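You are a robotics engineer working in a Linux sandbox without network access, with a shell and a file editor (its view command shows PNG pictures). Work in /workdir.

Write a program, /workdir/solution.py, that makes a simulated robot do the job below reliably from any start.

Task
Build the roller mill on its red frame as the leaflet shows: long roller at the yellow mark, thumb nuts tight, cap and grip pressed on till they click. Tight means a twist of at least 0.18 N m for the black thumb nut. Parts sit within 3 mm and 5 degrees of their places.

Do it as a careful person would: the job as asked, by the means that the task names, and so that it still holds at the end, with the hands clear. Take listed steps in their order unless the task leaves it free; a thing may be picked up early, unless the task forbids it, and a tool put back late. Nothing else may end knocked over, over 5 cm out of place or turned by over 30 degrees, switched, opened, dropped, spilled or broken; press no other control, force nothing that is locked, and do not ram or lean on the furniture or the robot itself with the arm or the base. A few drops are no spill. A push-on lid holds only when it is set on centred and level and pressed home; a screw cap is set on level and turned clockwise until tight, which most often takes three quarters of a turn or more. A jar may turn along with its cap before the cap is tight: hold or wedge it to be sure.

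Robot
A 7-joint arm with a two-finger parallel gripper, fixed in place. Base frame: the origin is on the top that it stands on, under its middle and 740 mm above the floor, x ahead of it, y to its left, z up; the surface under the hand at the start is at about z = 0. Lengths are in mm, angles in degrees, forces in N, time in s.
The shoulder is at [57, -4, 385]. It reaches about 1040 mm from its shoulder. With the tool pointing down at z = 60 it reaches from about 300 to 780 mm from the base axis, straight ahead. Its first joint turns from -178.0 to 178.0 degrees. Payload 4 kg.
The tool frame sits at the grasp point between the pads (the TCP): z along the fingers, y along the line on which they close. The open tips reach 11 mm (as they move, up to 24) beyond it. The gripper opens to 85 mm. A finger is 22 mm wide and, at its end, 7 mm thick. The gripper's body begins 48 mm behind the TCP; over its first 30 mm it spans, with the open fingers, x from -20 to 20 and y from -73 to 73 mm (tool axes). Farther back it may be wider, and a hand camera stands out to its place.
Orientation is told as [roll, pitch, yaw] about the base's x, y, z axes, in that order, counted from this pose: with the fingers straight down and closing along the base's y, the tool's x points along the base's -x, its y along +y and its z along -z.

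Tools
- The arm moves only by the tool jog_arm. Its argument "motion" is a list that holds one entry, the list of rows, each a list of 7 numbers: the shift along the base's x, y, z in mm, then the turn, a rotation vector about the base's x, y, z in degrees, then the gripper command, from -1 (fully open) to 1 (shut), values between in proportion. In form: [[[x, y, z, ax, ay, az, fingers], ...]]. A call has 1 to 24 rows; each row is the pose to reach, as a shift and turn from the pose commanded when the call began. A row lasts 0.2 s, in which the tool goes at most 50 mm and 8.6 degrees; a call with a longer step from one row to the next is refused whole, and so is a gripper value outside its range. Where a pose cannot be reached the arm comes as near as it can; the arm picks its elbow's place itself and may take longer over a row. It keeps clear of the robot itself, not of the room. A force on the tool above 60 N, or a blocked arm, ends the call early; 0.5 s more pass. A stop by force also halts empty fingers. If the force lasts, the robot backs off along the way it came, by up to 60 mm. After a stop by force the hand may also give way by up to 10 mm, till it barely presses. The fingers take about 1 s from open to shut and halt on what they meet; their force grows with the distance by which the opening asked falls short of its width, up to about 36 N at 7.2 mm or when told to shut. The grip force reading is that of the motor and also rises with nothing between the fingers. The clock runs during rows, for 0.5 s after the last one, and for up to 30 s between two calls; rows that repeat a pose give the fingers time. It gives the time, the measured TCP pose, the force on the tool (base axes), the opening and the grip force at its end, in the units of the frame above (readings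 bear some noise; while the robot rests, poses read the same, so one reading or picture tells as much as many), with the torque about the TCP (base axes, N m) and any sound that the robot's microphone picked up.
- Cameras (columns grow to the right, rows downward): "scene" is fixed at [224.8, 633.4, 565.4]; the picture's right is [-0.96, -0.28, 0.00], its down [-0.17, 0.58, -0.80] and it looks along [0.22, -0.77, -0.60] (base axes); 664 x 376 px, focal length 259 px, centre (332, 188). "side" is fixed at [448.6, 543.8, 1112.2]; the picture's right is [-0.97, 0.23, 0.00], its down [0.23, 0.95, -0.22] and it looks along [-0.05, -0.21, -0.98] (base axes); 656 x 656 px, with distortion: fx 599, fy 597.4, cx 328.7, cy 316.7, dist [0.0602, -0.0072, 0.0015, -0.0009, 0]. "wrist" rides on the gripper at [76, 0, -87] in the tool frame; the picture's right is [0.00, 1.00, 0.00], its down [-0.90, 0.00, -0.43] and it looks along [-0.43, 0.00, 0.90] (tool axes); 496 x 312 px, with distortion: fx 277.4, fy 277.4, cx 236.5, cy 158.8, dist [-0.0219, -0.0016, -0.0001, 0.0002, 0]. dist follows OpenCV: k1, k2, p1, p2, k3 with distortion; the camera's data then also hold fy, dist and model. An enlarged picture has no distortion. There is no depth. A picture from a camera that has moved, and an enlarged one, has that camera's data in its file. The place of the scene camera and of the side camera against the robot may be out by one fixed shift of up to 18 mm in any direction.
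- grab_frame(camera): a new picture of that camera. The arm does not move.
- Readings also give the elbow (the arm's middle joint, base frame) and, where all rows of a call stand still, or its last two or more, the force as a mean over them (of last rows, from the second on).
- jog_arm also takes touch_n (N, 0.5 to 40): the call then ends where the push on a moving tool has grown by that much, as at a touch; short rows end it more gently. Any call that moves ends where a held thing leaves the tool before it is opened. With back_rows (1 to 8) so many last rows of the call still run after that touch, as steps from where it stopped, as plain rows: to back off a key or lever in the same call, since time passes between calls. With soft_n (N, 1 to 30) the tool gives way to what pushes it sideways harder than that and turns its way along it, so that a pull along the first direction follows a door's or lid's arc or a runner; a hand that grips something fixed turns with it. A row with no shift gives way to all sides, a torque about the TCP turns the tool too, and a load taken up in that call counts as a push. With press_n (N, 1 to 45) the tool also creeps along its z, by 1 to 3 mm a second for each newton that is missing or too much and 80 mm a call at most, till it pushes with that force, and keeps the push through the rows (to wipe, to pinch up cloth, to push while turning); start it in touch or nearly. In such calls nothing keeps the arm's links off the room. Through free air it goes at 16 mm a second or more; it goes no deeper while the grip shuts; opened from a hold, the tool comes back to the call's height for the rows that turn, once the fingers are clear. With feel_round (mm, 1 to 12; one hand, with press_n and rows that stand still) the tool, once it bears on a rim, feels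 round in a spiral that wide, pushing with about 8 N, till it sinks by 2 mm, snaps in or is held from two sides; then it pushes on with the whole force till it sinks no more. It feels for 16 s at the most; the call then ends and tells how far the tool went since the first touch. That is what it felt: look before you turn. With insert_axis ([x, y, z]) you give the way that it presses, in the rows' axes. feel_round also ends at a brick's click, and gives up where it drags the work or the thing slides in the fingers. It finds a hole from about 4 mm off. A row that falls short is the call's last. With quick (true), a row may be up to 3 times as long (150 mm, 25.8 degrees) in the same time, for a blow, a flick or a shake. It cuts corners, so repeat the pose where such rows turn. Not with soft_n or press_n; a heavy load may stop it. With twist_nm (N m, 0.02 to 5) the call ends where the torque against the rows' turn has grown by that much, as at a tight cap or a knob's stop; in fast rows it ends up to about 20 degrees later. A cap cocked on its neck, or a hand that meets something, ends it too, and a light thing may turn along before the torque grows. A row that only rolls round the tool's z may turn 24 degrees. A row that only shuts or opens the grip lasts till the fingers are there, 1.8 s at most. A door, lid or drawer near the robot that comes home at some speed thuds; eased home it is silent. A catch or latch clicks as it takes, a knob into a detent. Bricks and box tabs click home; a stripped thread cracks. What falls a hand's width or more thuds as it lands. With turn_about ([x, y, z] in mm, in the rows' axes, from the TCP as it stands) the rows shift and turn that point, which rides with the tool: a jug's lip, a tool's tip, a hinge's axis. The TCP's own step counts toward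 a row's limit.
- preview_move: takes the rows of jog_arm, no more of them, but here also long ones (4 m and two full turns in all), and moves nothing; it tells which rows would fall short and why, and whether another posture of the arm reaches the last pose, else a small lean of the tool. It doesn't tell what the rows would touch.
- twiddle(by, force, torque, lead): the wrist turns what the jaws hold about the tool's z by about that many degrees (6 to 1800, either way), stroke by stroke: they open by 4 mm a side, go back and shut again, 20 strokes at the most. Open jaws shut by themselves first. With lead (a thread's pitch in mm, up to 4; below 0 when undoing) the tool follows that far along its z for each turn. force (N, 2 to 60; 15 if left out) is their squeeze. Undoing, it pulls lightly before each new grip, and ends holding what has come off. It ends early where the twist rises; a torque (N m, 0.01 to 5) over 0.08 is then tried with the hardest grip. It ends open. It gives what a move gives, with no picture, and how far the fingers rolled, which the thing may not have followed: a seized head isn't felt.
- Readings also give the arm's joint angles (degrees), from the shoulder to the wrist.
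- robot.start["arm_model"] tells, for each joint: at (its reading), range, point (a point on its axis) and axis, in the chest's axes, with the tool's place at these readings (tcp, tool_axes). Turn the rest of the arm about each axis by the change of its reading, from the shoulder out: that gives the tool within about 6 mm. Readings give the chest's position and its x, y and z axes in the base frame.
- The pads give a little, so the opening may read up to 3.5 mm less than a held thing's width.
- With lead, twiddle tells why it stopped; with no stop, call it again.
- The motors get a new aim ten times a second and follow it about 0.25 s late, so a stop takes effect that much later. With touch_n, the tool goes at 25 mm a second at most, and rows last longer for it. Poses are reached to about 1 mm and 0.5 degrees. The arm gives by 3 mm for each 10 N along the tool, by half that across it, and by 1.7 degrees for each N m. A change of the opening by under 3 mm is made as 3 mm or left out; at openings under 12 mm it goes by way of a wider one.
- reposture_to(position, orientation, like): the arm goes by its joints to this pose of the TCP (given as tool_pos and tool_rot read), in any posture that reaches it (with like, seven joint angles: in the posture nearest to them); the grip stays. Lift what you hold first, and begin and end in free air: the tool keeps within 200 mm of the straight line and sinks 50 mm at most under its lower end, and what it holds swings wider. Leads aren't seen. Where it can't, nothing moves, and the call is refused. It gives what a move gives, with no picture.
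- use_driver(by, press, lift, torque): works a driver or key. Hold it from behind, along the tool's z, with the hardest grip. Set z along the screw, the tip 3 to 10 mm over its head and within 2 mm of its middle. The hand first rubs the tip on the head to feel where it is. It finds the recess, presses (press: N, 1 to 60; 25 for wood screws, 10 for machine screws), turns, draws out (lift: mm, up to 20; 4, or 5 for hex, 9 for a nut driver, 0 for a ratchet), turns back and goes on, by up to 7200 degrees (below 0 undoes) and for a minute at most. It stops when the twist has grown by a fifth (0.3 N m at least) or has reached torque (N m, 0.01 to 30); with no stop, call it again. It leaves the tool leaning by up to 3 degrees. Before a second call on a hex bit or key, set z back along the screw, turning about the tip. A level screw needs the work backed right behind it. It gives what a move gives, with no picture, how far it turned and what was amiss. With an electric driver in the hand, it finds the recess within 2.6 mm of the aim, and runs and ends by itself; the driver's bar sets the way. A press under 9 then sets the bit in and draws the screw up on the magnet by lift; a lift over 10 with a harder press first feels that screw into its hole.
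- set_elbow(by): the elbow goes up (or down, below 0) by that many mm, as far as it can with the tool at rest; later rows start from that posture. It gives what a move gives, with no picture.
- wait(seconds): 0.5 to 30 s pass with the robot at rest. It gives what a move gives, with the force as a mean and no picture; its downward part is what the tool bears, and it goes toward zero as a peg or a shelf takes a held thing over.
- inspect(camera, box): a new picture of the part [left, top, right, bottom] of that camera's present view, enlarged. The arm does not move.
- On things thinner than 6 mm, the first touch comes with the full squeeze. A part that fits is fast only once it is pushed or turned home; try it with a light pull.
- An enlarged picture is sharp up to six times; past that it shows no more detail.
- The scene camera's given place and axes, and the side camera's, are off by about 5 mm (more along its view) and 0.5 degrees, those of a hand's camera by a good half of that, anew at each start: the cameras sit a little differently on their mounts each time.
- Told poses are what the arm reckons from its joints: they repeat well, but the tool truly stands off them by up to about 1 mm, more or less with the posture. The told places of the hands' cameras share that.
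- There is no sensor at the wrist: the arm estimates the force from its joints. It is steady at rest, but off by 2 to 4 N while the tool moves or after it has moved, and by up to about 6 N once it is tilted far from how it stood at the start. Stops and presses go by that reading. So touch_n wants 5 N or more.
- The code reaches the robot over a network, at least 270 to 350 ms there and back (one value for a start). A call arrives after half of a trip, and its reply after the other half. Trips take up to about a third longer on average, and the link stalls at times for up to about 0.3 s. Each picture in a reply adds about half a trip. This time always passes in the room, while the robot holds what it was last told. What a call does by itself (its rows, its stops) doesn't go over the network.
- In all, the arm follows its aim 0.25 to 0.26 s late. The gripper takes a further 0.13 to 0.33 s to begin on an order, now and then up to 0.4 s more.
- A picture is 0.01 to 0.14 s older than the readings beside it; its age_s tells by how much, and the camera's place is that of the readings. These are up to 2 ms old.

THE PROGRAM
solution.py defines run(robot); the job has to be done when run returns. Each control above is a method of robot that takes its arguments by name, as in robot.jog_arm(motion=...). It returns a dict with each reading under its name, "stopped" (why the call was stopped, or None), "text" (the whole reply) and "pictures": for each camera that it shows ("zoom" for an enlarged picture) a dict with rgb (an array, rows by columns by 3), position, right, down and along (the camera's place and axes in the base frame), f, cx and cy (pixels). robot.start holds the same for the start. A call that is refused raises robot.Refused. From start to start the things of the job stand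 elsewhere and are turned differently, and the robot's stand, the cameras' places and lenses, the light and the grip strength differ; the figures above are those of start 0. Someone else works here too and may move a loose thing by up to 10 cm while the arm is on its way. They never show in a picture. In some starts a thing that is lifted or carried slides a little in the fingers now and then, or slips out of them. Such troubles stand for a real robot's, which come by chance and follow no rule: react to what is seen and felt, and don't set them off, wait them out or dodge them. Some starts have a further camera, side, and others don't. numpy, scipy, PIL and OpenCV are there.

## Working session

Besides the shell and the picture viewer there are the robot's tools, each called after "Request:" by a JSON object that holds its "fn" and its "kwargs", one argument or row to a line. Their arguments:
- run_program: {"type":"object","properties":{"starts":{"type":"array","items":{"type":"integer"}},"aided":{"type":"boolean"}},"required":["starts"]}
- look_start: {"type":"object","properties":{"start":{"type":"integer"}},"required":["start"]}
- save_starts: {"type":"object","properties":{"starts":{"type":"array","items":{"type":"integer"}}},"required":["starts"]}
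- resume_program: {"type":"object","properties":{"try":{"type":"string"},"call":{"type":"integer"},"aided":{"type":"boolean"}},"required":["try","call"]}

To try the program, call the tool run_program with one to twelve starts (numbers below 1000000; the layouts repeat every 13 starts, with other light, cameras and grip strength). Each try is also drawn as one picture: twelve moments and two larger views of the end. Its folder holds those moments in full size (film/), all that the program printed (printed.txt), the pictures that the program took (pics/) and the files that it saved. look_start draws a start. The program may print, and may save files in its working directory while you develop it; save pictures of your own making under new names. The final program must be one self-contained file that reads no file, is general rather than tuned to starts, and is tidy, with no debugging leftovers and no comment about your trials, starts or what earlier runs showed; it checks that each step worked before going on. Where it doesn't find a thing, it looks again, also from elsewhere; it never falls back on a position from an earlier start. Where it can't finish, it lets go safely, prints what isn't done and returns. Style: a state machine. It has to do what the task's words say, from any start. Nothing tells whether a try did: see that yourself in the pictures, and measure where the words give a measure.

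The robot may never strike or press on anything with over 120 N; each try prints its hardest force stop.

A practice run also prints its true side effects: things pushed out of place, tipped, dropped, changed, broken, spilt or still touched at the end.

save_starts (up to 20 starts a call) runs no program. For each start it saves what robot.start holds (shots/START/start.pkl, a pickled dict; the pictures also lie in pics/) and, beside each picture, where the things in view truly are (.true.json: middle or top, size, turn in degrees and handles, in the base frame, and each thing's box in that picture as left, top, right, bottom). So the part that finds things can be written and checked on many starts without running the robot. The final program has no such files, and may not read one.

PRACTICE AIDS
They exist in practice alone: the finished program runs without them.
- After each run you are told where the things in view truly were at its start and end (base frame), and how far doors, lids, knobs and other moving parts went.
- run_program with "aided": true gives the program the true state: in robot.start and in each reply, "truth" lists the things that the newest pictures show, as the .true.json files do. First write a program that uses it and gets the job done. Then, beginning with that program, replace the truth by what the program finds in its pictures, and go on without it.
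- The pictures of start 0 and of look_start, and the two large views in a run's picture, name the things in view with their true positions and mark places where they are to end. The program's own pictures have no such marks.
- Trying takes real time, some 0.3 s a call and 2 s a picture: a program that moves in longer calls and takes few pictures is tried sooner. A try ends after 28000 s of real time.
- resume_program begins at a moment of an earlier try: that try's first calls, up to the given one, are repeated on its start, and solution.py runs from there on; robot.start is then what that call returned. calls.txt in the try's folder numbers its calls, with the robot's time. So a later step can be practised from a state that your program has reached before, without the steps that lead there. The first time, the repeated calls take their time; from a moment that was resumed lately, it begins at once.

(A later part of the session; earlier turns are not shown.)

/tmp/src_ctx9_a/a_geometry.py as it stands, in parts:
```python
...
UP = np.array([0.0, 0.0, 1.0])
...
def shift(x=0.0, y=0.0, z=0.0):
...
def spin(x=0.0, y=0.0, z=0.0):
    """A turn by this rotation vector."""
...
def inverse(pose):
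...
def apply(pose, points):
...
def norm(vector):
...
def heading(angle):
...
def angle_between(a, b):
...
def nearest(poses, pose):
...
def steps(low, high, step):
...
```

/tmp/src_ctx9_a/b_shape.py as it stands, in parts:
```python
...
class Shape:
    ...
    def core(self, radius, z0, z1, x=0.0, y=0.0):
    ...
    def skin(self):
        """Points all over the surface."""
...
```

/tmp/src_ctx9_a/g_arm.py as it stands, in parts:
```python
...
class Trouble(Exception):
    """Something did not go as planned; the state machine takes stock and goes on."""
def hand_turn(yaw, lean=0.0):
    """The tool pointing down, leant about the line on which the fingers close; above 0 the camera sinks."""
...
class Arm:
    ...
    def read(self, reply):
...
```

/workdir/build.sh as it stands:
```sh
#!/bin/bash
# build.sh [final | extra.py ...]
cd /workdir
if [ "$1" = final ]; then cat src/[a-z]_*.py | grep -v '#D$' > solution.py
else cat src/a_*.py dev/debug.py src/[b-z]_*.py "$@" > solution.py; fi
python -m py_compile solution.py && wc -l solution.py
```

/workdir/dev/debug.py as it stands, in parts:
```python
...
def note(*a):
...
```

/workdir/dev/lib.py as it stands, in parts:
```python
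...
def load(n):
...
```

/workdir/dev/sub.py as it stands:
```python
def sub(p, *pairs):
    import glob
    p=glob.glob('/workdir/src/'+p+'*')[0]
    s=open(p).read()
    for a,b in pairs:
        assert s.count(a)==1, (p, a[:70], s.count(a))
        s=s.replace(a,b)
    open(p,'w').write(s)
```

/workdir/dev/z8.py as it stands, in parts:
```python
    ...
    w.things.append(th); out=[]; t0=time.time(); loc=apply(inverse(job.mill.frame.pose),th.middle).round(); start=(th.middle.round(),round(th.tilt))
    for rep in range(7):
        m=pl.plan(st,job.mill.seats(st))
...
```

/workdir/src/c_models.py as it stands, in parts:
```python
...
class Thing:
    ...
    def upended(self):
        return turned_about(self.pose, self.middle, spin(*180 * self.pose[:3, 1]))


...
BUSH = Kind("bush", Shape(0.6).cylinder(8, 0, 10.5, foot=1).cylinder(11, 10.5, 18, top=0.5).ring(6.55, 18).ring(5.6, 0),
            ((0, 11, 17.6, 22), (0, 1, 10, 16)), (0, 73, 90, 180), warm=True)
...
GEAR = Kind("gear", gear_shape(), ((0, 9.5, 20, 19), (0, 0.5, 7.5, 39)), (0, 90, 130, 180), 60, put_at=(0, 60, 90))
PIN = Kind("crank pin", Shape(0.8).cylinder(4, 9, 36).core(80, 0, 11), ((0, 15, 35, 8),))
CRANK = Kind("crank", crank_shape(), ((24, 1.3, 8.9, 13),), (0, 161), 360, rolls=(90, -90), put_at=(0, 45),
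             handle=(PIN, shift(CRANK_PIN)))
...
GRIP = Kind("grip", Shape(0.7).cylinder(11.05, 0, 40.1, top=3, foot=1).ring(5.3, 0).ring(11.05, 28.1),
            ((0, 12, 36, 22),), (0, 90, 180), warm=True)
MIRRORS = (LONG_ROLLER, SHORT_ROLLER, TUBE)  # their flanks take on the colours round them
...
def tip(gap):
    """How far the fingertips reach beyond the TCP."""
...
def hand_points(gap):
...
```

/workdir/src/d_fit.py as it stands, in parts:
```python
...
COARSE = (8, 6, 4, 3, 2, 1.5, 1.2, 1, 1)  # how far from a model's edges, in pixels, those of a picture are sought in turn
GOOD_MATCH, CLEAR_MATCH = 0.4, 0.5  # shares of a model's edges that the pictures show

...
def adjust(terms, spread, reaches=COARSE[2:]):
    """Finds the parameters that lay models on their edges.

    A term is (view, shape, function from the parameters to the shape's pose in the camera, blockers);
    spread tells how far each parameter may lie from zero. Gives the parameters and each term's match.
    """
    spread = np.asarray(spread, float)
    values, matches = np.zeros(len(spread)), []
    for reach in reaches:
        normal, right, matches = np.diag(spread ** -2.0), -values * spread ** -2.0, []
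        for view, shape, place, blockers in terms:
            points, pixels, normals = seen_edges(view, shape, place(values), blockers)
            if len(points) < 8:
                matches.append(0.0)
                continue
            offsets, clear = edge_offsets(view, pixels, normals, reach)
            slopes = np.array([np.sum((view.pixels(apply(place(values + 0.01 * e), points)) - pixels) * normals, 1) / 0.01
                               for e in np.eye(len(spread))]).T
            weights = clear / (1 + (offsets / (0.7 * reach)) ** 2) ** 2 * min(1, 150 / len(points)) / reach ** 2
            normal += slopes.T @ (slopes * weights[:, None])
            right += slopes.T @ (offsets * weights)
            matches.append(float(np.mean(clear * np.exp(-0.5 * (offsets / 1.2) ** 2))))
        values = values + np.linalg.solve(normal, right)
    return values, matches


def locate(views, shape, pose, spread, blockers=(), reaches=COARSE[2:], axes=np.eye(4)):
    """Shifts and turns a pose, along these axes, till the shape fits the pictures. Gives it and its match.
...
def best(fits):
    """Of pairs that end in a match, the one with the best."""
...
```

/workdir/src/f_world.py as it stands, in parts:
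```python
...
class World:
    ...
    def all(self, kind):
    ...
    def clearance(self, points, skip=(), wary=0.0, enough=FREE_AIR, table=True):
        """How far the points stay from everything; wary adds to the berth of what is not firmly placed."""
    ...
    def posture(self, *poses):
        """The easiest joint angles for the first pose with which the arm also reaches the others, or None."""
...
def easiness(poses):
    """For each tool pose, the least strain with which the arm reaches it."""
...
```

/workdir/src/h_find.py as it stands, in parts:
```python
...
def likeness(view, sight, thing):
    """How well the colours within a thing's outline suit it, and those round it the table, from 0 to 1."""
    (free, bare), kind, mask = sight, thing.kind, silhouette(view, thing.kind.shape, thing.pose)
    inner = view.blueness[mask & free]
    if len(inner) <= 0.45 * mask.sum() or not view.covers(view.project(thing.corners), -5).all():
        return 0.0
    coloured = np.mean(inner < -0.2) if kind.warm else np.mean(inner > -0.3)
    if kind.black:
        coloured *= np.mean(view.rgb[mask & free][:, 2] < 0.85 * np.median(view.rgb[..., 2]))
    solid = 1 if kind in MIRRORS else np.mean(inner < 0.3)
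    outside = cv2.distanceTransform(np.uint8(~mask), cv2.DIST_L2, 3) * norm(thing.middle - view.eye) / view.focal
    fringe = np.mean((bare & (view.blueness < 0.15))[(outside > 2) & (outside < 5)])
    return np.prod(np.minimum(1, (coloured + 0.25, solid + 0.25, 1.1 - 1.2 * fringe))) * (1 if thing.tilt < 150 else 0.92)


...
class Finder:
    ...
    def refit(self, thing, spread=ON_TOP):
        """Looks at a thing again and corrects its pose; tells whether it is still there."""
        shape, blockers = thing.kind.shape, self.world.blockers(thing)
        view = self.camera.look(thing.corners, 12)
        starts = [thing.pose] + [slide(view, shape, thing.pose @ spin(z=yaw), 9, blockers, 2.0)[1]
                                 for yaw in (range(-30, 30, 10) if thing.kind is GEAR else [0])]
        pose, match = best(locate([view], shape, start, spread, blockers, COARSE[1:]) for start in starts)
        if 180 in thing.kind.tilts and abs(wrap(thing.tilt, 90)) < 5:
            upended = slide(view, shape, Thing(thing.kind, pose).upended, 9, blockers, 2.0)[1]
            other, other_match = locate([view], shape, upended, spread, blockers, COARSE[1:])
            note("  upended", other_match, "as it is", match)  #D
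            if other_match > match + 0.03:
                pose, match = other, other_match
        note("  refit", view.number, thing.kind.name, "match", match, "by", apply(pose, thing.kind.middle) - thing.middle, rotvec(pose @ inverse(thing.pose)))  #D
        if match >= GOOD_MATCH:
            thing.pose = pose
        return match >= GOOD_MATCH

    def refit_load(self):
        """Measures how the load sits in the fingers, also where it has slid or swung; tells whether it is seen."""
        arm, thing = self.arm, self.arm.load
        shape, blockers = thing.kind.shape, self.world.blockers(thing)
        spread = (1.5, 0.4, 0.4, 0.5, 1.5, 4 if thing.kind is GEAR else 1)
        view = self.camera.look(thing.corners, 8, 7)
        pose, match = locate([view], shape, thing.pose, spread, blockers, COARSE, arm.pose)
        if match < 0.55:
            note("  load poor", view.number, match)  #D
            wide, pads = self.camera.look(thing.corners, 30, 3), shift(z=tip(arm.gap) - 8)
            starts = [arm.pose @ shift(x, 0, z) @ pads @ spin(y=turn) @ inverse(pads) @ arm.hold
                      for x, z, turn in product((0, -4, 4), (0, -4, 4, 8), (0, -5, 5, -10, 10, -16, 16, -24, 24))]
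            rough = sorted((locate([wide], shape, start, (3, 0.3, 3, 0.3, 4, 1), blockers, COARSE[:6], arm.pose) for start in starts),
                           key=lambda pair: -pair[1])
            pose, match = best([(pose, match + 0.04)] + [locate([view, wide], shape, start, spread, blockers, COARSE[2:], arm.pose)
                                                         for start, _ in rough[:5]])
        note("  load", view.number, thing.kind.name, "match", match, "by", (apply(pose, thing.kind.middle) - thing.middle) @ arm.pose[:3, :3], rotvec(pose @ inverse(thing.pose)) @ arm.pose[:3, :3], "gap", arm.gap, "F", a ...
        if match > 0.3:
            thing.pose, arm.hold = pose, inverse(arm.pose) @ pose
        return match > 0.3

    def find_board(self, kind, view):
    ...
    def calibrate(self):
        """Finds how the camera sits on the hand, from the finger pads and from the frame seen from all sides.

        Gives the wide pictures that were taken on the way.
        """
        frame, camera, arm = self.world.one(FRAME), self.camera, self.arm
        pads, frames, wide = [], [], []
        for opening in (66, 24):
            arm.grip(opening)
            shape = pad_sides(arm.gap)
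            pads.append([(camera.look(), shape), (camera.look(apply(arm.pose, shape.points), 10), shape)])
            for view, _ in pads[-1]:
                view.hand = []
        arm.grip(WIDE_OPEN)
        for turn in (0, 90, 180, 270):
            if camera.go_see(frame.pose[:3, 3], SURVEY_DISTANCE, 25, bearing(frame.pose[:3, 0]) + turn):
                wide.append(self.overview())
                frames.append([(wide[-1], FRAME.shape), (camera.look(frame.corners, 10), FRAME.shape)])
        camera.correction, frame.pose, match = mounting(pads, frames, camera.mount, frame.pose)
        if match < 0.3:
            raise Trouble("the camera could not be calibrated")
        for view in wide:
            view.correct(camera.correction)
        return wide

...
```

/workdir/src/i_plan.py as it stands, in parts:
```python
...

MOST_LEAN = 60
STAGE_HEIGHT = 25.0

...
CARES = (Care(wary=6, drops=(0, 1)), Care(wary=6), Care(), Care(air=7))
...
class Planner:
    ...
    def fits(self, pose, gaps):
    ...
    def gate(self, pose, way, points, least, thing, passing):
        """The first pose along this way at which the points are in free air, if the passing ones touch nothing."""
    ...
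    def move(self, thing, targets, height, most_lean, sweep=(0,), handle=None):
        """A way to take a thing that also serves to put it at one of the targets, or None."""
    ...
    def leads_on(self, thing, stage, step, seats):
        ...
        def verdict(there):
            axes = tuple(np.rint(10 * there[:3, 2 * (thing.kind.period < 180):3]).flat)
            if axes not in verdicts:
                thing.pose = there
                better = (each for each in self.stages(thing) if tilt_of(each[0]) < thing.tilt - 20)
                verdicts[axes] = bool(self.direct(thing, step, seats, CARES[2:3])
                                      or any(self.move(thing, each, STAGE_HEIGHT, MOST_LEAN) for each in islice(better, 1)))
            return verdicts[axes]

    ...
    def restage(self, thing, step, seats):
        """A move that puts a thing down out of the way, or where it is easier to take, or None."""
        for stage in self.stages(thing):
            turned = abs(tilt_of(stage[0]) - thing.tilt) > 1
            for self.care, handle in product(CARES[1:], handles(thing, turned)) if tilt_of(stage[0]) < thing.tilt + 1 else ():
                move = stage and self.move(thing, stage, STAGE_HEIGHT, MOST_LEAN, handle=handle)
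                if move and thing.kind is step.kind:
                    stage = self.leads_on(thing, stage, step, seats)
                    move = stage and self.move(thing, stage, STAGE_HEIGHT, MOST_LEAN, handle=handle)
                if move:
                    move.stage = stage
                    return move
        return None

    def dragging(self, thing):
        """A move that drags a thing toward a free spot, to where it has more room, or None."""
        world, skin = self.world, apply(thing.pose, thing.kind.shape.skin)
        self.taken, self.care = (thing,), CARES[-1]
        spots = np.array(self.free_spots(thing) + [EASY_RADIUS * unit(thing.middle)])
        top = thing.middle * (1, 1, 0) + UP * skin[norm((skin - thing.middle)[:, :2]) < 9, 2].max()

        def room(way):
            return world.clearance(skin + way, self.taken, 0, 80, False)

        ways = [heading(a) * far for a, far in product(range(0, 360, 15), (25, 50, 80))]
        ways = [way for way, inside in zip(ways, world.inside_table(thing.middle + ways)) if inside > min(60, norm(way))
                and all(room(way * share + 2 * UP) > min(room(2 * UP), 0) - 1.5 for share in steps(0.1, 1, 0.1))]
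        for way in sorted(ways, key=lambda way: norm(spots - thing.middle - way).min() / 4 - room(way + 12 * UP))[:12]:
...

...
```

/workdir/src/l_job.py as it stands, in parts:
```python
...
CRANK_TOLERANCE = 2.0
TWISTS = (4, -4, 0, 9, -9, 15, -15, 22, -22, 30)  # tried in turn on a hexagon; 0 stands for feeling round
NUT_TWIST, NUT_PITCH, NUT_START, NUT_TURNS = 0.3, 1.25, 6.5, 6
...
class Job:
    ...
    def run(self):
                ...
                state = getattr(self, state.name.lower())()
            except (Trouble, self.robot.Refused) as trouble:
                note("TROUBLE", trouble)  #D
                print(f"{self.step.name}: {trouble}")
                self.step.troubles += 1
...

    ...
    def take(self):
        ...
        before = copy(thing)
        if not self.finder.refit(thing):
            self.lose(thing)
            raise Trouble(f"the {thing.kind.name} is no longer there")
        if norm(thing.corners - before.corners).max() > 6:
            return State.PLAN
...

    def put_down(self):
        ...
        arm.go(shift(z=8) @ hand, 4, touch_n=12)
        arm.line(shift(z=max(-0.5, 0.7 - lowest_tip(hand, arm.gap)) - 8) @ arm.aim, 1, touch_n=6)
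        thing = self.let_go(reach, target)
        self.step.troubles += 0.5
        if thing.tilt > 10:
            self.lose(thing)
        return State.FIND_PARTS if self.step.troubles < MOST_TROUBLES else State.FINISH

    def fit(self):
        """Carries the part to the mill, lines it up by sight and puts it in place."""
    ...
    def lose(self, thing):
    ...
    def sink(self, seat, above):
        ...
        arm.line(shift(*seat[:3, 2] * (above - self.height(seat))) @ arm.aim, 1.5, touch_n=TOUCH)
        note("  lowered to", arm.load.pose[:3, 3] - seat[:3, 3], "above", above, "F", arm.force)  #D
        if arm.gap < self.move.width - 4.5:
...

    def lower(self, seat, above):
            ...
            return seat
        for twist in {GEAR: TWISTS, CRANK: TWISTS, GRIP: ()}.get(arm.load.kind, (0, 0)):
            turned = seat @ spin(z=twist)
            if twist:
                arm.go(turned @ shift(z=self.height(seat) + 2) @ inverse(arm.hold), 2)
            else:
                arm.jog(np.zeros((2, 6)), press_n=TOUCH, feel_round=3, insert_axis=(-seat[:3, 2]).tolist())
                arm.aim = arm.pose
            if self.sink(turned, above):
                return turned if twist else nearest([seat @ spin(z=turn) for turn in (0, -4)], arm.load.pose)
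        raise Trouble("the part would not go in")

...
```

```bash
cd /workdir && cat > /tmp/e4.py <<'EOF'
exec(open('dev/sub.py').read())
sub('c_', ('rolls=(90, -90), put_at=(0, 45),','rolls=(90, -90), put_at=(0, 35, 65),'))
sub('h_', ('''    solid = 1 if kind in MIRRORS else np.mean(inner < 0.3)
''','''    solid = 1 if kind in MIRRORS else np.mean(inner < 0.3)
    weight = 0.92 if thing.tilt > 150 else 1.3 if kind in MIRRORS and thing.tilt > 80 and bare[mask].all() else 1
'''),(''' * (1 if thing.tilt < 150 else 0.92)''',''' * weight'''),
('''        if match >= GOOD_MATCH:
            thing.pose = pose
        return match >= GOOD_MATCH
''','''        expected = thing.kind in MIRRORS or thing.score > CLEAR_MATCH and norm((pose - thing.pose)[:3, 3]) < 1.5
        there = match > (WEAK_MATCH if expected else GOOD_MATCH)
        if there:
            thing.pose = pose
        return there
'''),
('''            pose, match = best([(pose, match + 0.04)] + [locate([view, wide], shape, start, spread, blockers, COARSE[2:], arm.pose)
                                                         for start, _ in rough[:5]])
''','''            fits = [locate([view, wide], shape, start, spread, blockers, COARSE[2:], arm.pose) for start, _ in rough[:5]]
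            pose, match = max([(pose, match + 0.04)] + fits, key=lambda fit: fit[1] - angle_between(fit[0][:3, 2], thing.pose[:3, 2]) / 120)
'''),
('''        if match > 0.3:
            thing.pose, arm.hold = pose, inverse(arm.pose) @ pose
        return match > 0.3
''','''        if match > WEAK_MATCH:
            thing.pose, arm.hold = pose, inverse(arm.pose) @ pose
        return match > WEAK_MATCH
'''),('if match < 0.3:\n            raise Trouble("the camera','if match < WEAK_MATCH:\n            raise Trouble("the camera'))
sub('d_', ('GOOD_MATCH, CLEAR_MATCH = 0.4, 0.5','WEAK_MATCH, GOOD_MATCH, CLEAR_MATCH = 0.28, 0.4, 0.5'))
sub('i_', ('MOST_LEAN = 60\n','MOST_LEAN, MOST_STAGE_LEAN = 60, 83  # of the hand, where it takes a thing and where it puts one down\n'),
('self.move(thing, each, STAGE_HEIGHT, MOST_LEAN)','self.move(thing, each, STAGE_HEIGHT, MOST_STAGE_LEAN)'),
('''                move = stage and self.move(thing, stage, STAGE_HEIGHT, MOST_LEAN, handle=handle)
                if move and''','''                move = stage and self.move(thing, stage, STAGE_HEIGHT, MOST_STAGE_LEAN, handle=handle)
                if move and'''),
('''                    move = stage and self.move(thing, stage, STAGE_HEIGHT, MOST_LEAN, handle=handle)''','''                    move = stage and self.move(thing, stage, STAGE_HEIGHT, MOST_STAGE_LEAN, handle=handle)'''),
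('''        top = thing.middle * (1, 1, 0) + UP * skin[norm((skin - thing.middle)[:, :2]) < 9, 2].max()
''','''        top = skin[np.argmax(skin[:, 2] - norm((skin - thing.middle)[:, :2]))]
'''))
sub('l_', ('''        if not self.finder.refit(thing):
            self.lose(thing)
''','''        if not self.finder.refit(thing):
            self.planner.failed.append(reach.pose)
            self.lose(thing)
'''),('max(-0.5, 0.7 - lowest_tip','max(-2.5, 0.7 - lowest_tip'),
('''        if thing.tilt > 10:
            self.lose(thing)
''','''        if thing.tilt > 10 and thing.kind in (BUSH, GEAR, CRANK):
            self.lose(thing)
'''),
('except (Trouble, self.robot.Refused) as trouble:','except Exception as trouble:'),
('''                note("TROUBLE", trouble)  #D
''','''                note("TROUBLE", trouble, "" if isinstance(trouble, Trouble) else __import__("traceback").format_exc())  #D
'''))
EOF
python /tmp/e4.py; export OMP_NUM_THREADS=1; (nohup python dev/z8.py 31_18 2 24 "spacer tube,cheek panel,crank" > /tmp/z8b.txt 2>&1 &)
for d in runs/03[12]_*; do awk '/STATE FIT cheek/{f=1;s="";next} f&&/lowered to/{s=s" | "$0} f&&/settle/{t=$0} f&&/  check/{print s, "=>", $0; f=0} /TROUBLE/{if(f)print s,$0; f=0}' $d/log.txt; done | sed -E 's/\[[0-9]+\] +//g; s/lowered to//g; s/above [0-9.]+//g; s/check [0-9]+ cheek panel match//; s/ +/ /g' | cut -c1-170 | awk '{print}' | head -70
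```

```text
 | [0.07 0.35 0.07] F [-0.6 -0.1 0.2] => 0.85 by [ 0.09 -0.12 -0.37] [-0.03 0.16 0.06]
 | [ 0.5 -0.14 0.13] F [-0.4 1. 1. ] => 0.72 by [-1.84 -0.28 0.71] [-0.02 3.31 -0.04]
 | [ 0.39 -0.15 0.32] F [-0.5 0.5 1.7] => 0.72 by [ 0.19 -0.27 0.39] [ 0.05 -0.03 -0.01]
 | [-0.18 0.07 0.3 ] F [-0.2 -0.1 1.6] => 0.82 by [ 0.01 -0.09 -0.28] [-0.02 0.46 -0.1 ]
 | [0.32 0.47 0.09] F [-0.4 0. 2.8] => 0.9 by [-1.34 1.72 -0.44] [ 0. -3.08 0.02]
 | [0.22 0.36 0.26] F [ 0.5 -1.3 2.8] => 0.7 by [0.11 0.31 0.12] [-0.02 0. 0.08]
 | [-0.34 0.15 -0.1 ] F [ 0.3 0.2 -0.2] => 0.86 by [-0.04 0.12 -0.64] [0.01 0.24 0.16]
 | [-0.51 0.05 0.23] F [0.7 0.4 0.7] => 0.87 by [-0.16 0.08 -0.23] [-0.03 0.12 -0.3 ]
 | [-0.17 0.3 -0.08] F [0.9 0. 0. ] => 0.86 by [-0.13 0.15 -0.67] [-0.03 0.3 -0.29]
 | [-0.5 -0.28 0.41] F [-0.4 0.7 -0.2] => 0.74 by [-0.02 -0.46 0.37] [-0.01 0.1 0.08]
 | [-0.2 0.23 -0.17] F [-0.4 -1.3 0.1] => 0.85 by [-0.26 0.08 -0.35] [ 0.03 0.17 -0.1 ]
 | [-0.86 0.47 0.18] F [-0.3 -0.9 0. ] => 0.91 by [-0.78 0.47 -0.62] [-0.08 0.31 -0.05]
 | [ 0.03 -0.09 0.71] F [ 0.2 -0.5 -0.7] => 0.84 by [ 0.19 -0.55 -0.36] [-0.01 0.15 -0.15]
 | [-0.18 0.51 0.24] F [ 0.3 -1.5 -0.9] => 0.65 by [0.02 0.19 0.2 ] [0.03 0.2 0.01]
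 | [0.08 0.47 0.64] F [-1.6 0.4 0.9] => 0.83 by [-2.07 -0.11 -0.57] [ 0.06 -2.99 -0.11]
 | [-0.25 -0.16 -0.45] F [-0.7 0.4 1.6] => 0.86 by [-2.24 -0.09 -0.74] [-0.01 -3.27 -0.08]
 | [-0.44 0.46 -0.16] F [-0.8 -0.2 1.9] => 0.87 by [-0.27 0.45 -0.89] [-0.06 0.39 -0.02]
 | [0.4 0.01 0.2 ] F [-0.8 0. 0.3] => 0.74 by [0.33 0.12 0.42] [0.07 0.14 0.06]
 | [-0.28 0.34 -0.41] F [-3.2 -1.5 0.4] => 0.83 by [ 0. 0.29 -0.63] [-0.02 0.21 0.09]
 | [-0.19 -0.13 -0.24] F [-0.2 -2.1 1.4] => 0.87 by [-0.1 -0.1 -0.38] [-0. 0.12 -0.13]
 | [-0.24 0.16 0.67] F [ 1.1 -1.5 0.4] => 0.84 by [-2.08 0.07 -0.51] [ 0.03 -2.98 -0.18]
 | [-0.46 0.01 -0.28] F [ 3.1 -2.2 0.5] => 0.88 by [-0.26 -0.12 -0.71] [0.07 0.04 0.11]
 | [-0.43 -0.13 0.06] F [-0.2 0. 0.1] => 0.91 by [-0.71 -0.3 -0.38] [0.06 0.19 0.22]
 | [-0.05 0.25 -0.23] F [ 0.8 0.4 -0.5] => 0.83 by [ 0.04 0.04 -0.33] [-0.06 0.47 0.09]
 | [-0.1 0.31 -0.19] F [0.4 1.2 0. ] => 0.9 by [-0.16 0.18 -0.57] [ 0.01 0.44 -0.08]
 | [-0.04 0.22 -0.2 ] F [-0.2 -1.6 0.4] => 0.85 by [-0.2 0.32 -0.88] [-0.02 0.54 -0.15]
 TROUBLE the part slipped out of the fingers
 | [-0.76 0.38 0.05] F [-2.9 -0.7 -1.5] => 0.78 by [ 0.15 0.27 -0.19] [-0.05 -0.08 -1.72]
 | [ 1.11 0.04 11.54] F [-1.5 0.8 -0.4] | [-0.09 0.28 -0.16] F [-0.7 0. 1. ] => 0.79 by [-0.03 0.16 -0.29] [-0.09 0.59 0.03]
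 | [-0.11 -0.05 -0.32] F [-0.5 -0.5 1.1] => 0.87 by [-1.99 -0.16 -0.35] [ 0.05 -3.24 -0.15]
 | [-0.43 0.42 -0.03] F [-2.2 -0.4 2. ] => 0.68 by [-0.04 0.4 0.2 ] [ 0.06 -0.18 -0.22]
 | [-0.17 -0.22 0.28] F [-1.1 0.1 1.8] => 0.92 by [-0.37 0.04 -0.54] [ 0.05 0.23 -0.08]
 | [-0.11 0.4 -0.04] F [-0.1 -1.6 -2. ] => 0.64 by [-0.05 0.34 0.13] [ 0.01 0.02 -0.26]
 | [-0.13 0.08 -0.28] F [-1.1 -0.8 -4.2] => 0.91 by [-2.12 0.12 -0.49] [ 0.04 -3.05 -0.03]
 | [ 0.53 -0.37 1.66] F [-0.8 -0.8 2.6] => 0.92 by [-0.69 0. -0.5 ] [ 0.07 0.49 -0.14]
 | [-0.6 0.09 -0.63] F [-2.1 -2.6 -1.4] => 0.84 by [-0.37 0.12 -0.54] [-0.03 0.69 -0.23]
 | [ 0.26 -0.31 0.52] F [-0.1 -1.3 -0.7] => 0.71 by [ 0.33 -0.03 0.2 ] [0.07 0.17 0.12]
 | [0.15 0.18 0.62] F [ 0.8 -0.5 -1.1] => 0.64 by [-0.1 0.32 0.21] [-0.03 0.11 -0.24]
 | [-0.22 -0.42 0.42] F [ 0. 1.2 -0.7] => 0.93 by [-0.45 -0.23 -0.6 ] [-0.05 0.26 0.26]
 | [ 0.2 0.3 -0.41] F [-0.3 -0.1 0.3] => 0.77 by [-1.29 1.43 -0.82] [-0. -3.11 -0.17]
 | [-0.29 0.65 0.69] F [-0.8 -0.3 0.9] => 0.82 by [ 0.07 0.41 -1.36] [0.01 0.35 0.38]
 | [-0.12 -0.1 0.37] F [-1.8 0.9 0.1] => 0.71 by [-0.16 0.47 -0.15] [-0. 0.27 -0.18]
 | [-0.35 0.16 -0.23] F [-2.2 0.6 0.9] => 0.66 by [-0.03 0.1 0.44] [-0.06 0.21 -0.17]
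 | [-0.03 -0.27 -0.21] F [-1.2 -0.9 -0.7] => 0.92 by [-0.07 0.16 -0.48] [ 0.02 0.45 -0.06]
 | [0.12 0.19 0.42] F [-0.5 0.6 1. ] => 0.81 by [-2.02 0.05 -0.68] [ 0.06 -3.08 -0.16]
 | [ 0.03 0.53 11.41] F [-0.8 0.1 1.8] | [ 0.38 -0.15 -0.49] F [-2.2 4.6 7. ] => 0.8 by [-0.37 0.03 -0.71] [-0.03 0.32 -0.19]
 | [-0.2 0.41 0.16] F [-0.5 -0.6 0.6] => 0.85 by [-2.24 0.15 -0.55] [-0.04 -2.77 -0.15]
 | [-0.5 -0.07 -0.17] F [0.7 0. 1.7] => 0.88 by [-0.24 0.09 -0.61] [ 0.03 0.41 -0.29]
 | [-0.25 0.27 14.72] F [-2.3 1.1 0.4] | [ 0.87 -0.33 2.6 ] F [-2.6 -0.6 8.3] | [ 1.09 -0.05 2.4 ] F [-3.2 5.6 12.8] => 0.85 by [-0.42 -0.41 -0.74] [-0.03 0.5 -0.24]
 | [-0.2 0.16 15.29] F [-2.9 0.7 0.3] | [1.26 0.61 3.22] F [-3. -1.1 7.6] | [ 1.25 -0.18 2.59] F [-3.1 1.6 0.5] TROUBLE the part would not go in
 | [-0.56 -0.26 14.97] F [-0.7 0.3 0.1] | [1.51 0.75 2.56] F [-1.9 -2.2 7.5] | [1.48 0.34 1.84] F [ 1.1 2.7 12.2] => 0.91 by [-0.35 -0.24 -0.48] [-0.02 0.37 -0.04]
 | [-0.38 -0.39 0.17] F [1.6 1. 1.3] => 0.82 by [-0.25 -0.2 -0.59] [ 0.01 0.5 -0.4 ]
 | [-0.17 0.24 0.3 ] F [0.4 0.3 0.3] => 0.73 by [0.27 0.18 0.23] [ 0.04 0.19 -0.21]
 | [ 0.29 0.01 10.83] F [-1.3 0.9 -0.5] | [-0.19 -0.26 -1.56] F [2.7 1.8 2.8] => 0.85 by [-0.42 -0.52 -0.79] [0.01 0.45 0.02]
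 | [ 0.67 0.49 11.63] F [0.2 2.7 0. ] | [-1.03 0.2 -0.37] F [-1.3 1. 1.1] => 0.93 by [-0.72 0.31 -0.9 ] [0.03 0.64 0.09]
 | [-0.25 0.34 0.5 ] F [-0.4 0.8 -0.4] => 0.81 by [ 0.01 0.11 -0.53] [-0.03 0.39 -0.06]
 | [ 0.08 0.16 -0.26] F [ 0.6 -0.6 1.7] => 0.81 by [ 0.11 0.03 -0.47] [-0.03 0.49 -0.03]
```

```bash
cd /workdir && dev/lg 32_47 | sed -n '/STATE TAKE gear on the short/,/STATE PLAN gear on the short/p' | grep -v settle | sed -E 's/ +/ /g' | cut -c1-130; cat /tmp/z8b.txt
```

```text
[1229] STATE TAKE gear on the short roller
[1233] upended 0.21 as it is 0.73
[1233] refit 162 gear match 0.73 by [ 0.34 -0.01 0. ] [-0. 0. 0.06]
[1239] load 163 gear match 0.7 by [-0.19 0.01 0.13] [-0.11 -0.13 -0.09] gap 19.6 F -1.7
[1239] STATE FIT gear on the short roller
[1244] load 164 gear match 0.61 by [0.06 0. 0. ] [0.02 0.26 0.08] gap 19.6 F -0.8
[1245] mill 165 match 0.85 off home [0.05 0.11 0.03] -0.07
[1246] sight 166 short roller match 0.54 by [0.63 0.07 0. ] -0.7
[1251] lowered to [ 0.02 -0.45 10.47] above 10.5 F [-1.9 0.2 -0.9]
[1251] turn shaft by 11.8
[1267] lowered to [-0.33 0.06 7.07] above 0 F [-0.3 0.9 0.7]
[1273] lowered to [0.26 0.51 7.37] above 0 F [-3.1 -0.3 -0.1]
[1279] lowered to [-0.31 -0.3 7.07] above 0 F [-1.2 1. 0.1]
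[1300] lowered to [ 0.33 -0.73 6.76] above 0 F [-2.5 1.4 0.5]
[1308] lowered to [ 0.24 -0.23 6.76] above 0 F [-2.9 -0.2 -0.9]
[1316] lowered to [-0.06 -0.17 6.46] above 0 F [-0.4 0.3 -0.2]
[1324] lowered to [0.34 0.07 6.87] above 0 F [-2.2 -0.4 -0.7]
[1333] lowered to [-0.01 0.31 6.76] above 0 F [-2.9 1.2 0.2]
[1343] lowered to [-0.27 -0.15 7.26] above 0 F [-1.2 1. -0.8]
[1357] lowered to [ 0.09 -0.43 6.86] above 0 F [-1.9 0.3 -0.9]
[1370] lowered to [-0.19 0.24 7.37] above 0 F [-3.4 0.7 -0.5]
[1370] TROUBLE the part would not go in
[1370] STATE RECOVER gear on the short roller
[1375] STATE FIT gear on the short roller
[1378] load 168 gear match 0.61 by [ 0.1 -0.01 -0.16] [0.05 3.38 0.14] gap 19.6 F -0.6
[1381] load 169 gear match 0.62 by [ 0.06 -0.01 -0.07] [0.04 0.2 0.05] gap 19.6 F -2.1
[1382] mill 170 match 0.87 off home [-0.1 0.22 -0. ] -0.09
[1384] sight 171 short roller match 0.69 by [-0.89 0.34 0. ] -29.92
[1392] lowered to [ 0.35 -0.09 9.69] above 10.5 F [-1.7 -0.8 -1.9]
[1392] turn shaft by -0.08
[1405] lowered to [0.19 0.26 8.09] above 0 F [-1. -0.2 0.5]
[1412] lowered to [0.19 0.21 0.8 ] above 0 F [0.5 0.5 0.2]
[1416] STATE CHECK gear on the short roller
[1417] check 173 gear match 0.7 by [ 0.15 0.33 -0.03] [-0.12 -0.03 -2.35]
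[1417] STATE PLAN gear on the short roller
```

```bash
cd /workdir && for d in runs/03[12]_*; do awk '/STATE FIT (gear|crank)/{f=1;s=$4" "$7;next} f&&/lowered to/{gsub(/[\[\]]/," "); s=s" | "$6} f&&/turn shaft/{s=s" T"$5} f&&/  check/{gsub(/[\[\]]/," "); print s, "=>", $NF; f=0} /TROUBLE/{if(f)print s,"TROUBLE"; f=0}' $d/log.txt; done | sort | cut -c1-150 | paste - - | column -t -s$'\t'; cat /tmp/z8b.txt
```

```text
0 cheek panel [ 389. -152.    2.] 90 on mill [  43. -103.    3.] stage90 direct 15s
1 spacer tube [ 449. -166.    8.] 90 on mill [ 94. -70.   8.] stage0 direct 2s
2 crank [455.  -6.  43.] 161 on mill [-13.  48.  43.] NONE 11s
3 crank [525. -22.  10.] 90 on mill [47. 86. 10.] stage0 direct 5s
4 crank [462. 185.  10.] 90 on mill [-144.  187.   10.] stage0 direct 2sbash: column: command not found
```

```bash
cd /workdir && for d in runs/03[12]_*; do awk '/STATE FIT (gear|crank)/{f=1;s=$4" "$7;next} f&&/lowered to/{gsub(/[\[\]]/," "); s=s" "$6} f&&/turn shaft/{s=s" T"$5} f&&/  check/{gsub(/[\[\]]/," "); print s, "=>", $NF; f=0} /TROUBLE/{if(f)print s,"TROUBLE"; f=0}' $d/log.txt; done | sort | cut -c1-150 | tr '\n' ';'; cat /tmp/z8b.txt | tail -n +6
```

```text
crank  -0.02 T-3.93 => 0.03;crank  -0.07 T-0.0 => -1.45;crank  -0.21 T-3.91 => 0.02;crank  0.09 T5.14 => -1.19;crank  0.21 T-0.0 => 0.59;crank  0.23 T-0.0 => -0.14;crank  0.24 T0.0 => 2.58;crank  0.47 T-0.0 => -0.18;crank  0.55 T-4.16 => 0.44;crank  0.61 T-0.0 => -1.12;crank  0.63 T0.0 => -0.55;crank  0.76 T-0.0 => 0.83;crank  1. T-0.0 => 1.7;crank  1.37 T-0.0 => 0.69;gear long 10.08 T26.11 0.58 => 0.26;gear long 10.17 T-23.14 0.07 => -0.37;gear long 10.22 T7.83 0.02 => 0.82;gear long 10.23 T-3.76 0.13 => 0.57;gear long 10.39 T-12.86 0.19 => -0.21;gear long 10.43 T-18.01 0.23 => 2.;gear long 10.44 T-27.11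 0.14 => -0.16;gear long 10.72 T27.03 0.32 => -1.56;gear long 10.74 T-20.99 0.34 => -0.12;gear long 10.88 T-23.49 0.28 => -0.55;gear long 10.97 T10.38 0.17 => 0.42;gear long 9.69 T-7.52 0.49 => -0.5;gear long 9.85 T22.82 0.15 => -1.96;gear long 9.93 T-25.27 0.33 => -0.28;gear long TROUBLE;gear short 10.05 T13.32 0.75 => 0.21;gear short 10.19 T2.75 7.49 7.59 7.39 0.49 => 0.91;gear short 10.26 T9.8 0.66 => -1.28;gear short 10.35 T10.11 8.25 0.86 => -0.;gear short 10.4 T-7.73 6.9 6.5 6.2 -0.5 => -1.18;gear short 10.45 T8.1 0.15 => -3.4;gear short 10.47 T11.8 7.07 7.37 7.07 6.76 6.76 6.46 6.87 6.76 7.26 6.86 7.37 TROUBLE;gear short 10.49 T6.24 0.29 => -0.1;gear short 10.6 T1.93 7.2 7.4 7.3 0.3 => 0.14;gear short 10.68 T-7.88 7.48 6.38 6.58 0.48 => -0.36;gear short 10.9 T-4.77 7.5 -0.11 => -0.31;gear short 10.91 T-2.29 0.21 => 2.23;gear short 9.47 T-1.38 -0.03 => 0.15;gear short 9.69 T-0.08 8.09 0.8 => -2.35;gear short 9.81 T5.2 0.1 => -1.16;gear short TROUBLE;5 cheek panel [ 567. -234.   30.] 90 on mill [226. -35.  31.] stage90 direct 6s
6 spacer tube [590. -38.   8.] 90 on mill [104. 120.   7.] stage0 direct 1s
```

```bash
cd /workdir && cat > /tmp/e5.py <<'EOF'
exec(open('dev/sub.py').read())
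sub('l_', ('TWISTS = (4, -4, 0, 9, -9, 15, -15, 22, -22, 30)  # tried in turn on a hexagon; 0 stands for feeling round',
 'TWISTS = (2.5, -2.5, 0, 5, -5, 8, -8, 0, 11.5, -11.5, 0, 15, -15, 22, -22, 30)  # tried in turn; 0 stands for feeling round'),
('''        for twist in {GEAR: TWISTS, CRANK: TWISTS, GRIP: ()}.get(arm.load.kind, (0, 0)):
            turned = seat @ spin(z=twist)
            if twist:
''','''        turned = seat
        for twist in {GEAR: TWISTS, CRANK: TWISTS, GRIP: ()}.get(arm.load.kind, (0, 0)):
            if twist:
                turned = seat @ spin(z=twist)
'''),
('''                return turned if twist else nearest([seat @ spin(z=turn) for turn in (0, -4)], arm.load.pose)
''','''                return turned
'''))
sub('h_', ('''        pose, match = locate([view], shape, thing.pose, spread, blockers, COARSE, arm.pose)
        if match < 0.55:
''','''        fits = [locate([view], shape, shift(z=-slid) @ thing.pose, spread, blockers, COARSE, arm.pose) for slid in (0, 2.5, 5)]
        pose, match = max(fits, key=lambda fit: fit[1] + 0.05 * (fit is fits[0]))
        if match < 0.55:
'''))
EOF
python /tmp/e5.py; sleep 240; cat /tmp/z8b.txt | tail -n +8; ./build.sh dev/drop.py
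```

```text
7 crank [331.  35.  29.] 161 on mill [-130.  -12.   29.] stage65 stage0 direct 10s
8 crank [194. -63.  10.] 90 on mill [-157. -178.   10.] DRAG DRAG DRAG DRAG DRAG DRAG stage0 30s
9 crank [440. 147.  10.] 90 on mill [-133.  145.   10.] stage0 direct 2s
10 cheek panel [ 415. -167.    2.] 90 on mill [ 71. -96.   3.] stage90 direct 6s
11 spacer tube [ 618. -137.   36.] 90 on mill [193.  70.  35.] stage0 direct 1s
12 crank [322. -78.  29.] 161 on mill [-56. -98.  29.] NONE 6s
13 crank [ 374. -141.   10.] 90 on mill [  25. -104.   10.] DRAG DRAG DRAG DRAG DRAG DRAG DRAG 57s
14 crank [483.  69.  10.] 90 on mill [-47. 120.  10.] stage0 direct 2s
15 cheek panel [ 412. -175.    2.] 90 on mill [  74. -103.    3.] stage90 direct 8s
16 spacer tube [522. 122.   8.] 90 on mill [-58. 185.   7.] stage0 direct 2s
17 crank [ 503. -107.   43.] 161 on mill [91. 10. 43.] NONE 5s
18 crank [ 477. -252.   10.] 90 on mill [ 177. -110.   10.] stage0 direct 2s
19 crank [250.   7.  10.] 90 on mill [-167.  -90.   10.] DRAG DRAG DRAG stage0 direct 14s
20 cheek panel [529.  35.   2.] 90 on mill [  9. 129.   3.] direct 0s
21 spacer tube [156.  48.   8.] 90 on mill [-264. -126.    8.] stage90 stage90 direct 13s
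22 crank [ 460. -179.   29.] 161 on mill [113. -71.  29.] stage65 stage0 direct 9s
23 crank [316.  86.  10.] 90 on mill [-177.   14.   10.] DRAG DRAG stage0 direct 21s
2511 solution.py
```

```bash
cd /workdir && python - <<'EOF'
exec(open('dev/sub.py').read())
sub('c_', ('.core(80, 0, 11)','.core(32, 0, 11)'))
EOF
cat > /tmp/t3.py <<'EOF'
src=open('dev/z8.py').read()
src=src.replace("    for rep in range(7):","""    if n not in (2,12,17,13): continue
    pl.takings={}; pl.taken=(th,); pl.care=CARES[-1]
    skin=apply(th.pose,kind.shape.skin); top=skin[np.argmax(skin[:,2]-norm((skin-th.middle)[:,:2]))]
    room=lambda way:w.clearance(skin+way,(th,),0,80,False)
    ways=[heading(a)*far for a,far in product(range(0,360,15),(25,50,80))]
    ways=[way for way in ways if all(room(way*s_+2*UP)>min(room(2*UP),0)-1.5 for s_ in steps(.1,1,.1))]
    poses=np.array([shift(*top)@hand_turn(turn,lean)@shift(-11*np.sign(lean),0,-tip(0)) for lean,turn in product((0,-20,20,-40,40),range(0,360,30))])
    print(n,'ways',len(ways),'top',top,'easy',np.isfinite(easiness(poses)).sum(),'fits',sum(pl.fits(p,(0,)) for p in poses),'gate',sum(pl.fits(p,(0,)) and pl.gate(p,UP,hand_points(0),24,(),hand_points(0)) is not None for p in poses),'posture',sum(pl.fits(p,(0,)) and w.posture(p) is not None for p in poses))
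    for rep in range(7):""")
exec(src)
EOF
export OMP_NUM_THREADS=1; python /tmp/t3.py 31_18 2 18 "spacer tube,cheek panel,crank"
```

```text
2 ways 36 top [456.87  -7.36  62.76] easy 56 fits 8 gate 4 posture 8
2 crank [455.  -6.  43.] 161 on mill [-13.  48.  43.] NONE 10s
12 ways 59 top [ 418.78 -149.07   48.56] easy 56 fits 24 gate 24 posture 21
12 crank [ 417. -148.   29.] 161 on mill [ 61. -79.  29.] NONE 8s
13 ways 71 top [320.69 145.61  16.94] easy 48 fits 55 gate 55 posture 44
13 crank [322. 137.  10.] 90 on mill [-208.   53.   10.] DRAG stage0 direct 17s
17 ways 65 top [ 672.52 -186.19   76.56] easy 48 fits 60 gate 60 posture 48
17 crank [ 674. -185.   57.] 161 on mill [268.  77.  57.] stage65 stage0 direct 11s
```

```bash
cd /workdir; ls; wc -l src/*; cat build.sh; cat dev/drop.py; ls runs | tail -15
```

```text
__pycache__
build.sh
dev
pics
runs
shots
solution.py
src
start0
view
   108 src/a_geometry.py
   136 src/b_shape.py
   205 src/c_models.py
   202 src/d_fit.py
    56 src/e_kin.py
   112 src/f_world.py
   243 src/g_arm.py
   404 src/h_find.py
   315 src/i_plan.py
    39 src/j_steps.py
   155 src/k_mill.py
   436 src/l_job.py
  2411 total
#!/bin/bash
# build.sh [final | extra.py ...]
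cd /workdir
if [ "$1" = final ]; then cat src/[a-z]_*.py | grep -v '#D$' > solution.py
else cat src/a_*.py dev/debug.py src/[b-z]_*.py "$@" > solution.py; fi
python -m py_compile solution.py && wc -l solution.py


# practice only: lets go of the load at random, to exercise the recovery
_travel = Arm.travel
_RNG = []


def _dropping(self, pose, joints):
    if not _RNG:
        _RNG.append(np.random.default_rng(int(abs(self.robot.start["pictures"]["wrist"]["position"][0] * 1000 + _LOG["lens"]["f"] * 1000))))
    if self.load and _RNG[0].random() < 0.17 and norm((pose - self.pose)[:3, 3]) > 30:
        route = self.route(pose, joints, FREE_AIR - 4)
        if route:
            share = _RNG[0].random() * (len(route) - 1)
            k = int(share)
            for q in route[1:k + 1] + [route[k] + (share - k) * (route[k + 1] - route[k])]:
                self.swing_to(skeleton(q)[2], q)
            note("HARNESS DROP", self.load.kind.name, self.load.middle)
            self.opening = self.gap + 8
            self.robot.jog_arm(motion=[[[0, 0, 0, 0, 0, 0, float(np.clip(1 - 2 * self.opening / WIDE_OPEN, -1, 1))]] * 2])
            self.grip(0)
            raise Trouble("dropped by the harness")
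    return _travel(self, pose, joints)


Arm.travel = _dropping
031_start30
031_start34
031_start36
031_start37
031_start38
032_start39
032_start42
032_start43
032_start44
032_start45
032_start46
032_start47
032_start48
032_start49
032_start51
```

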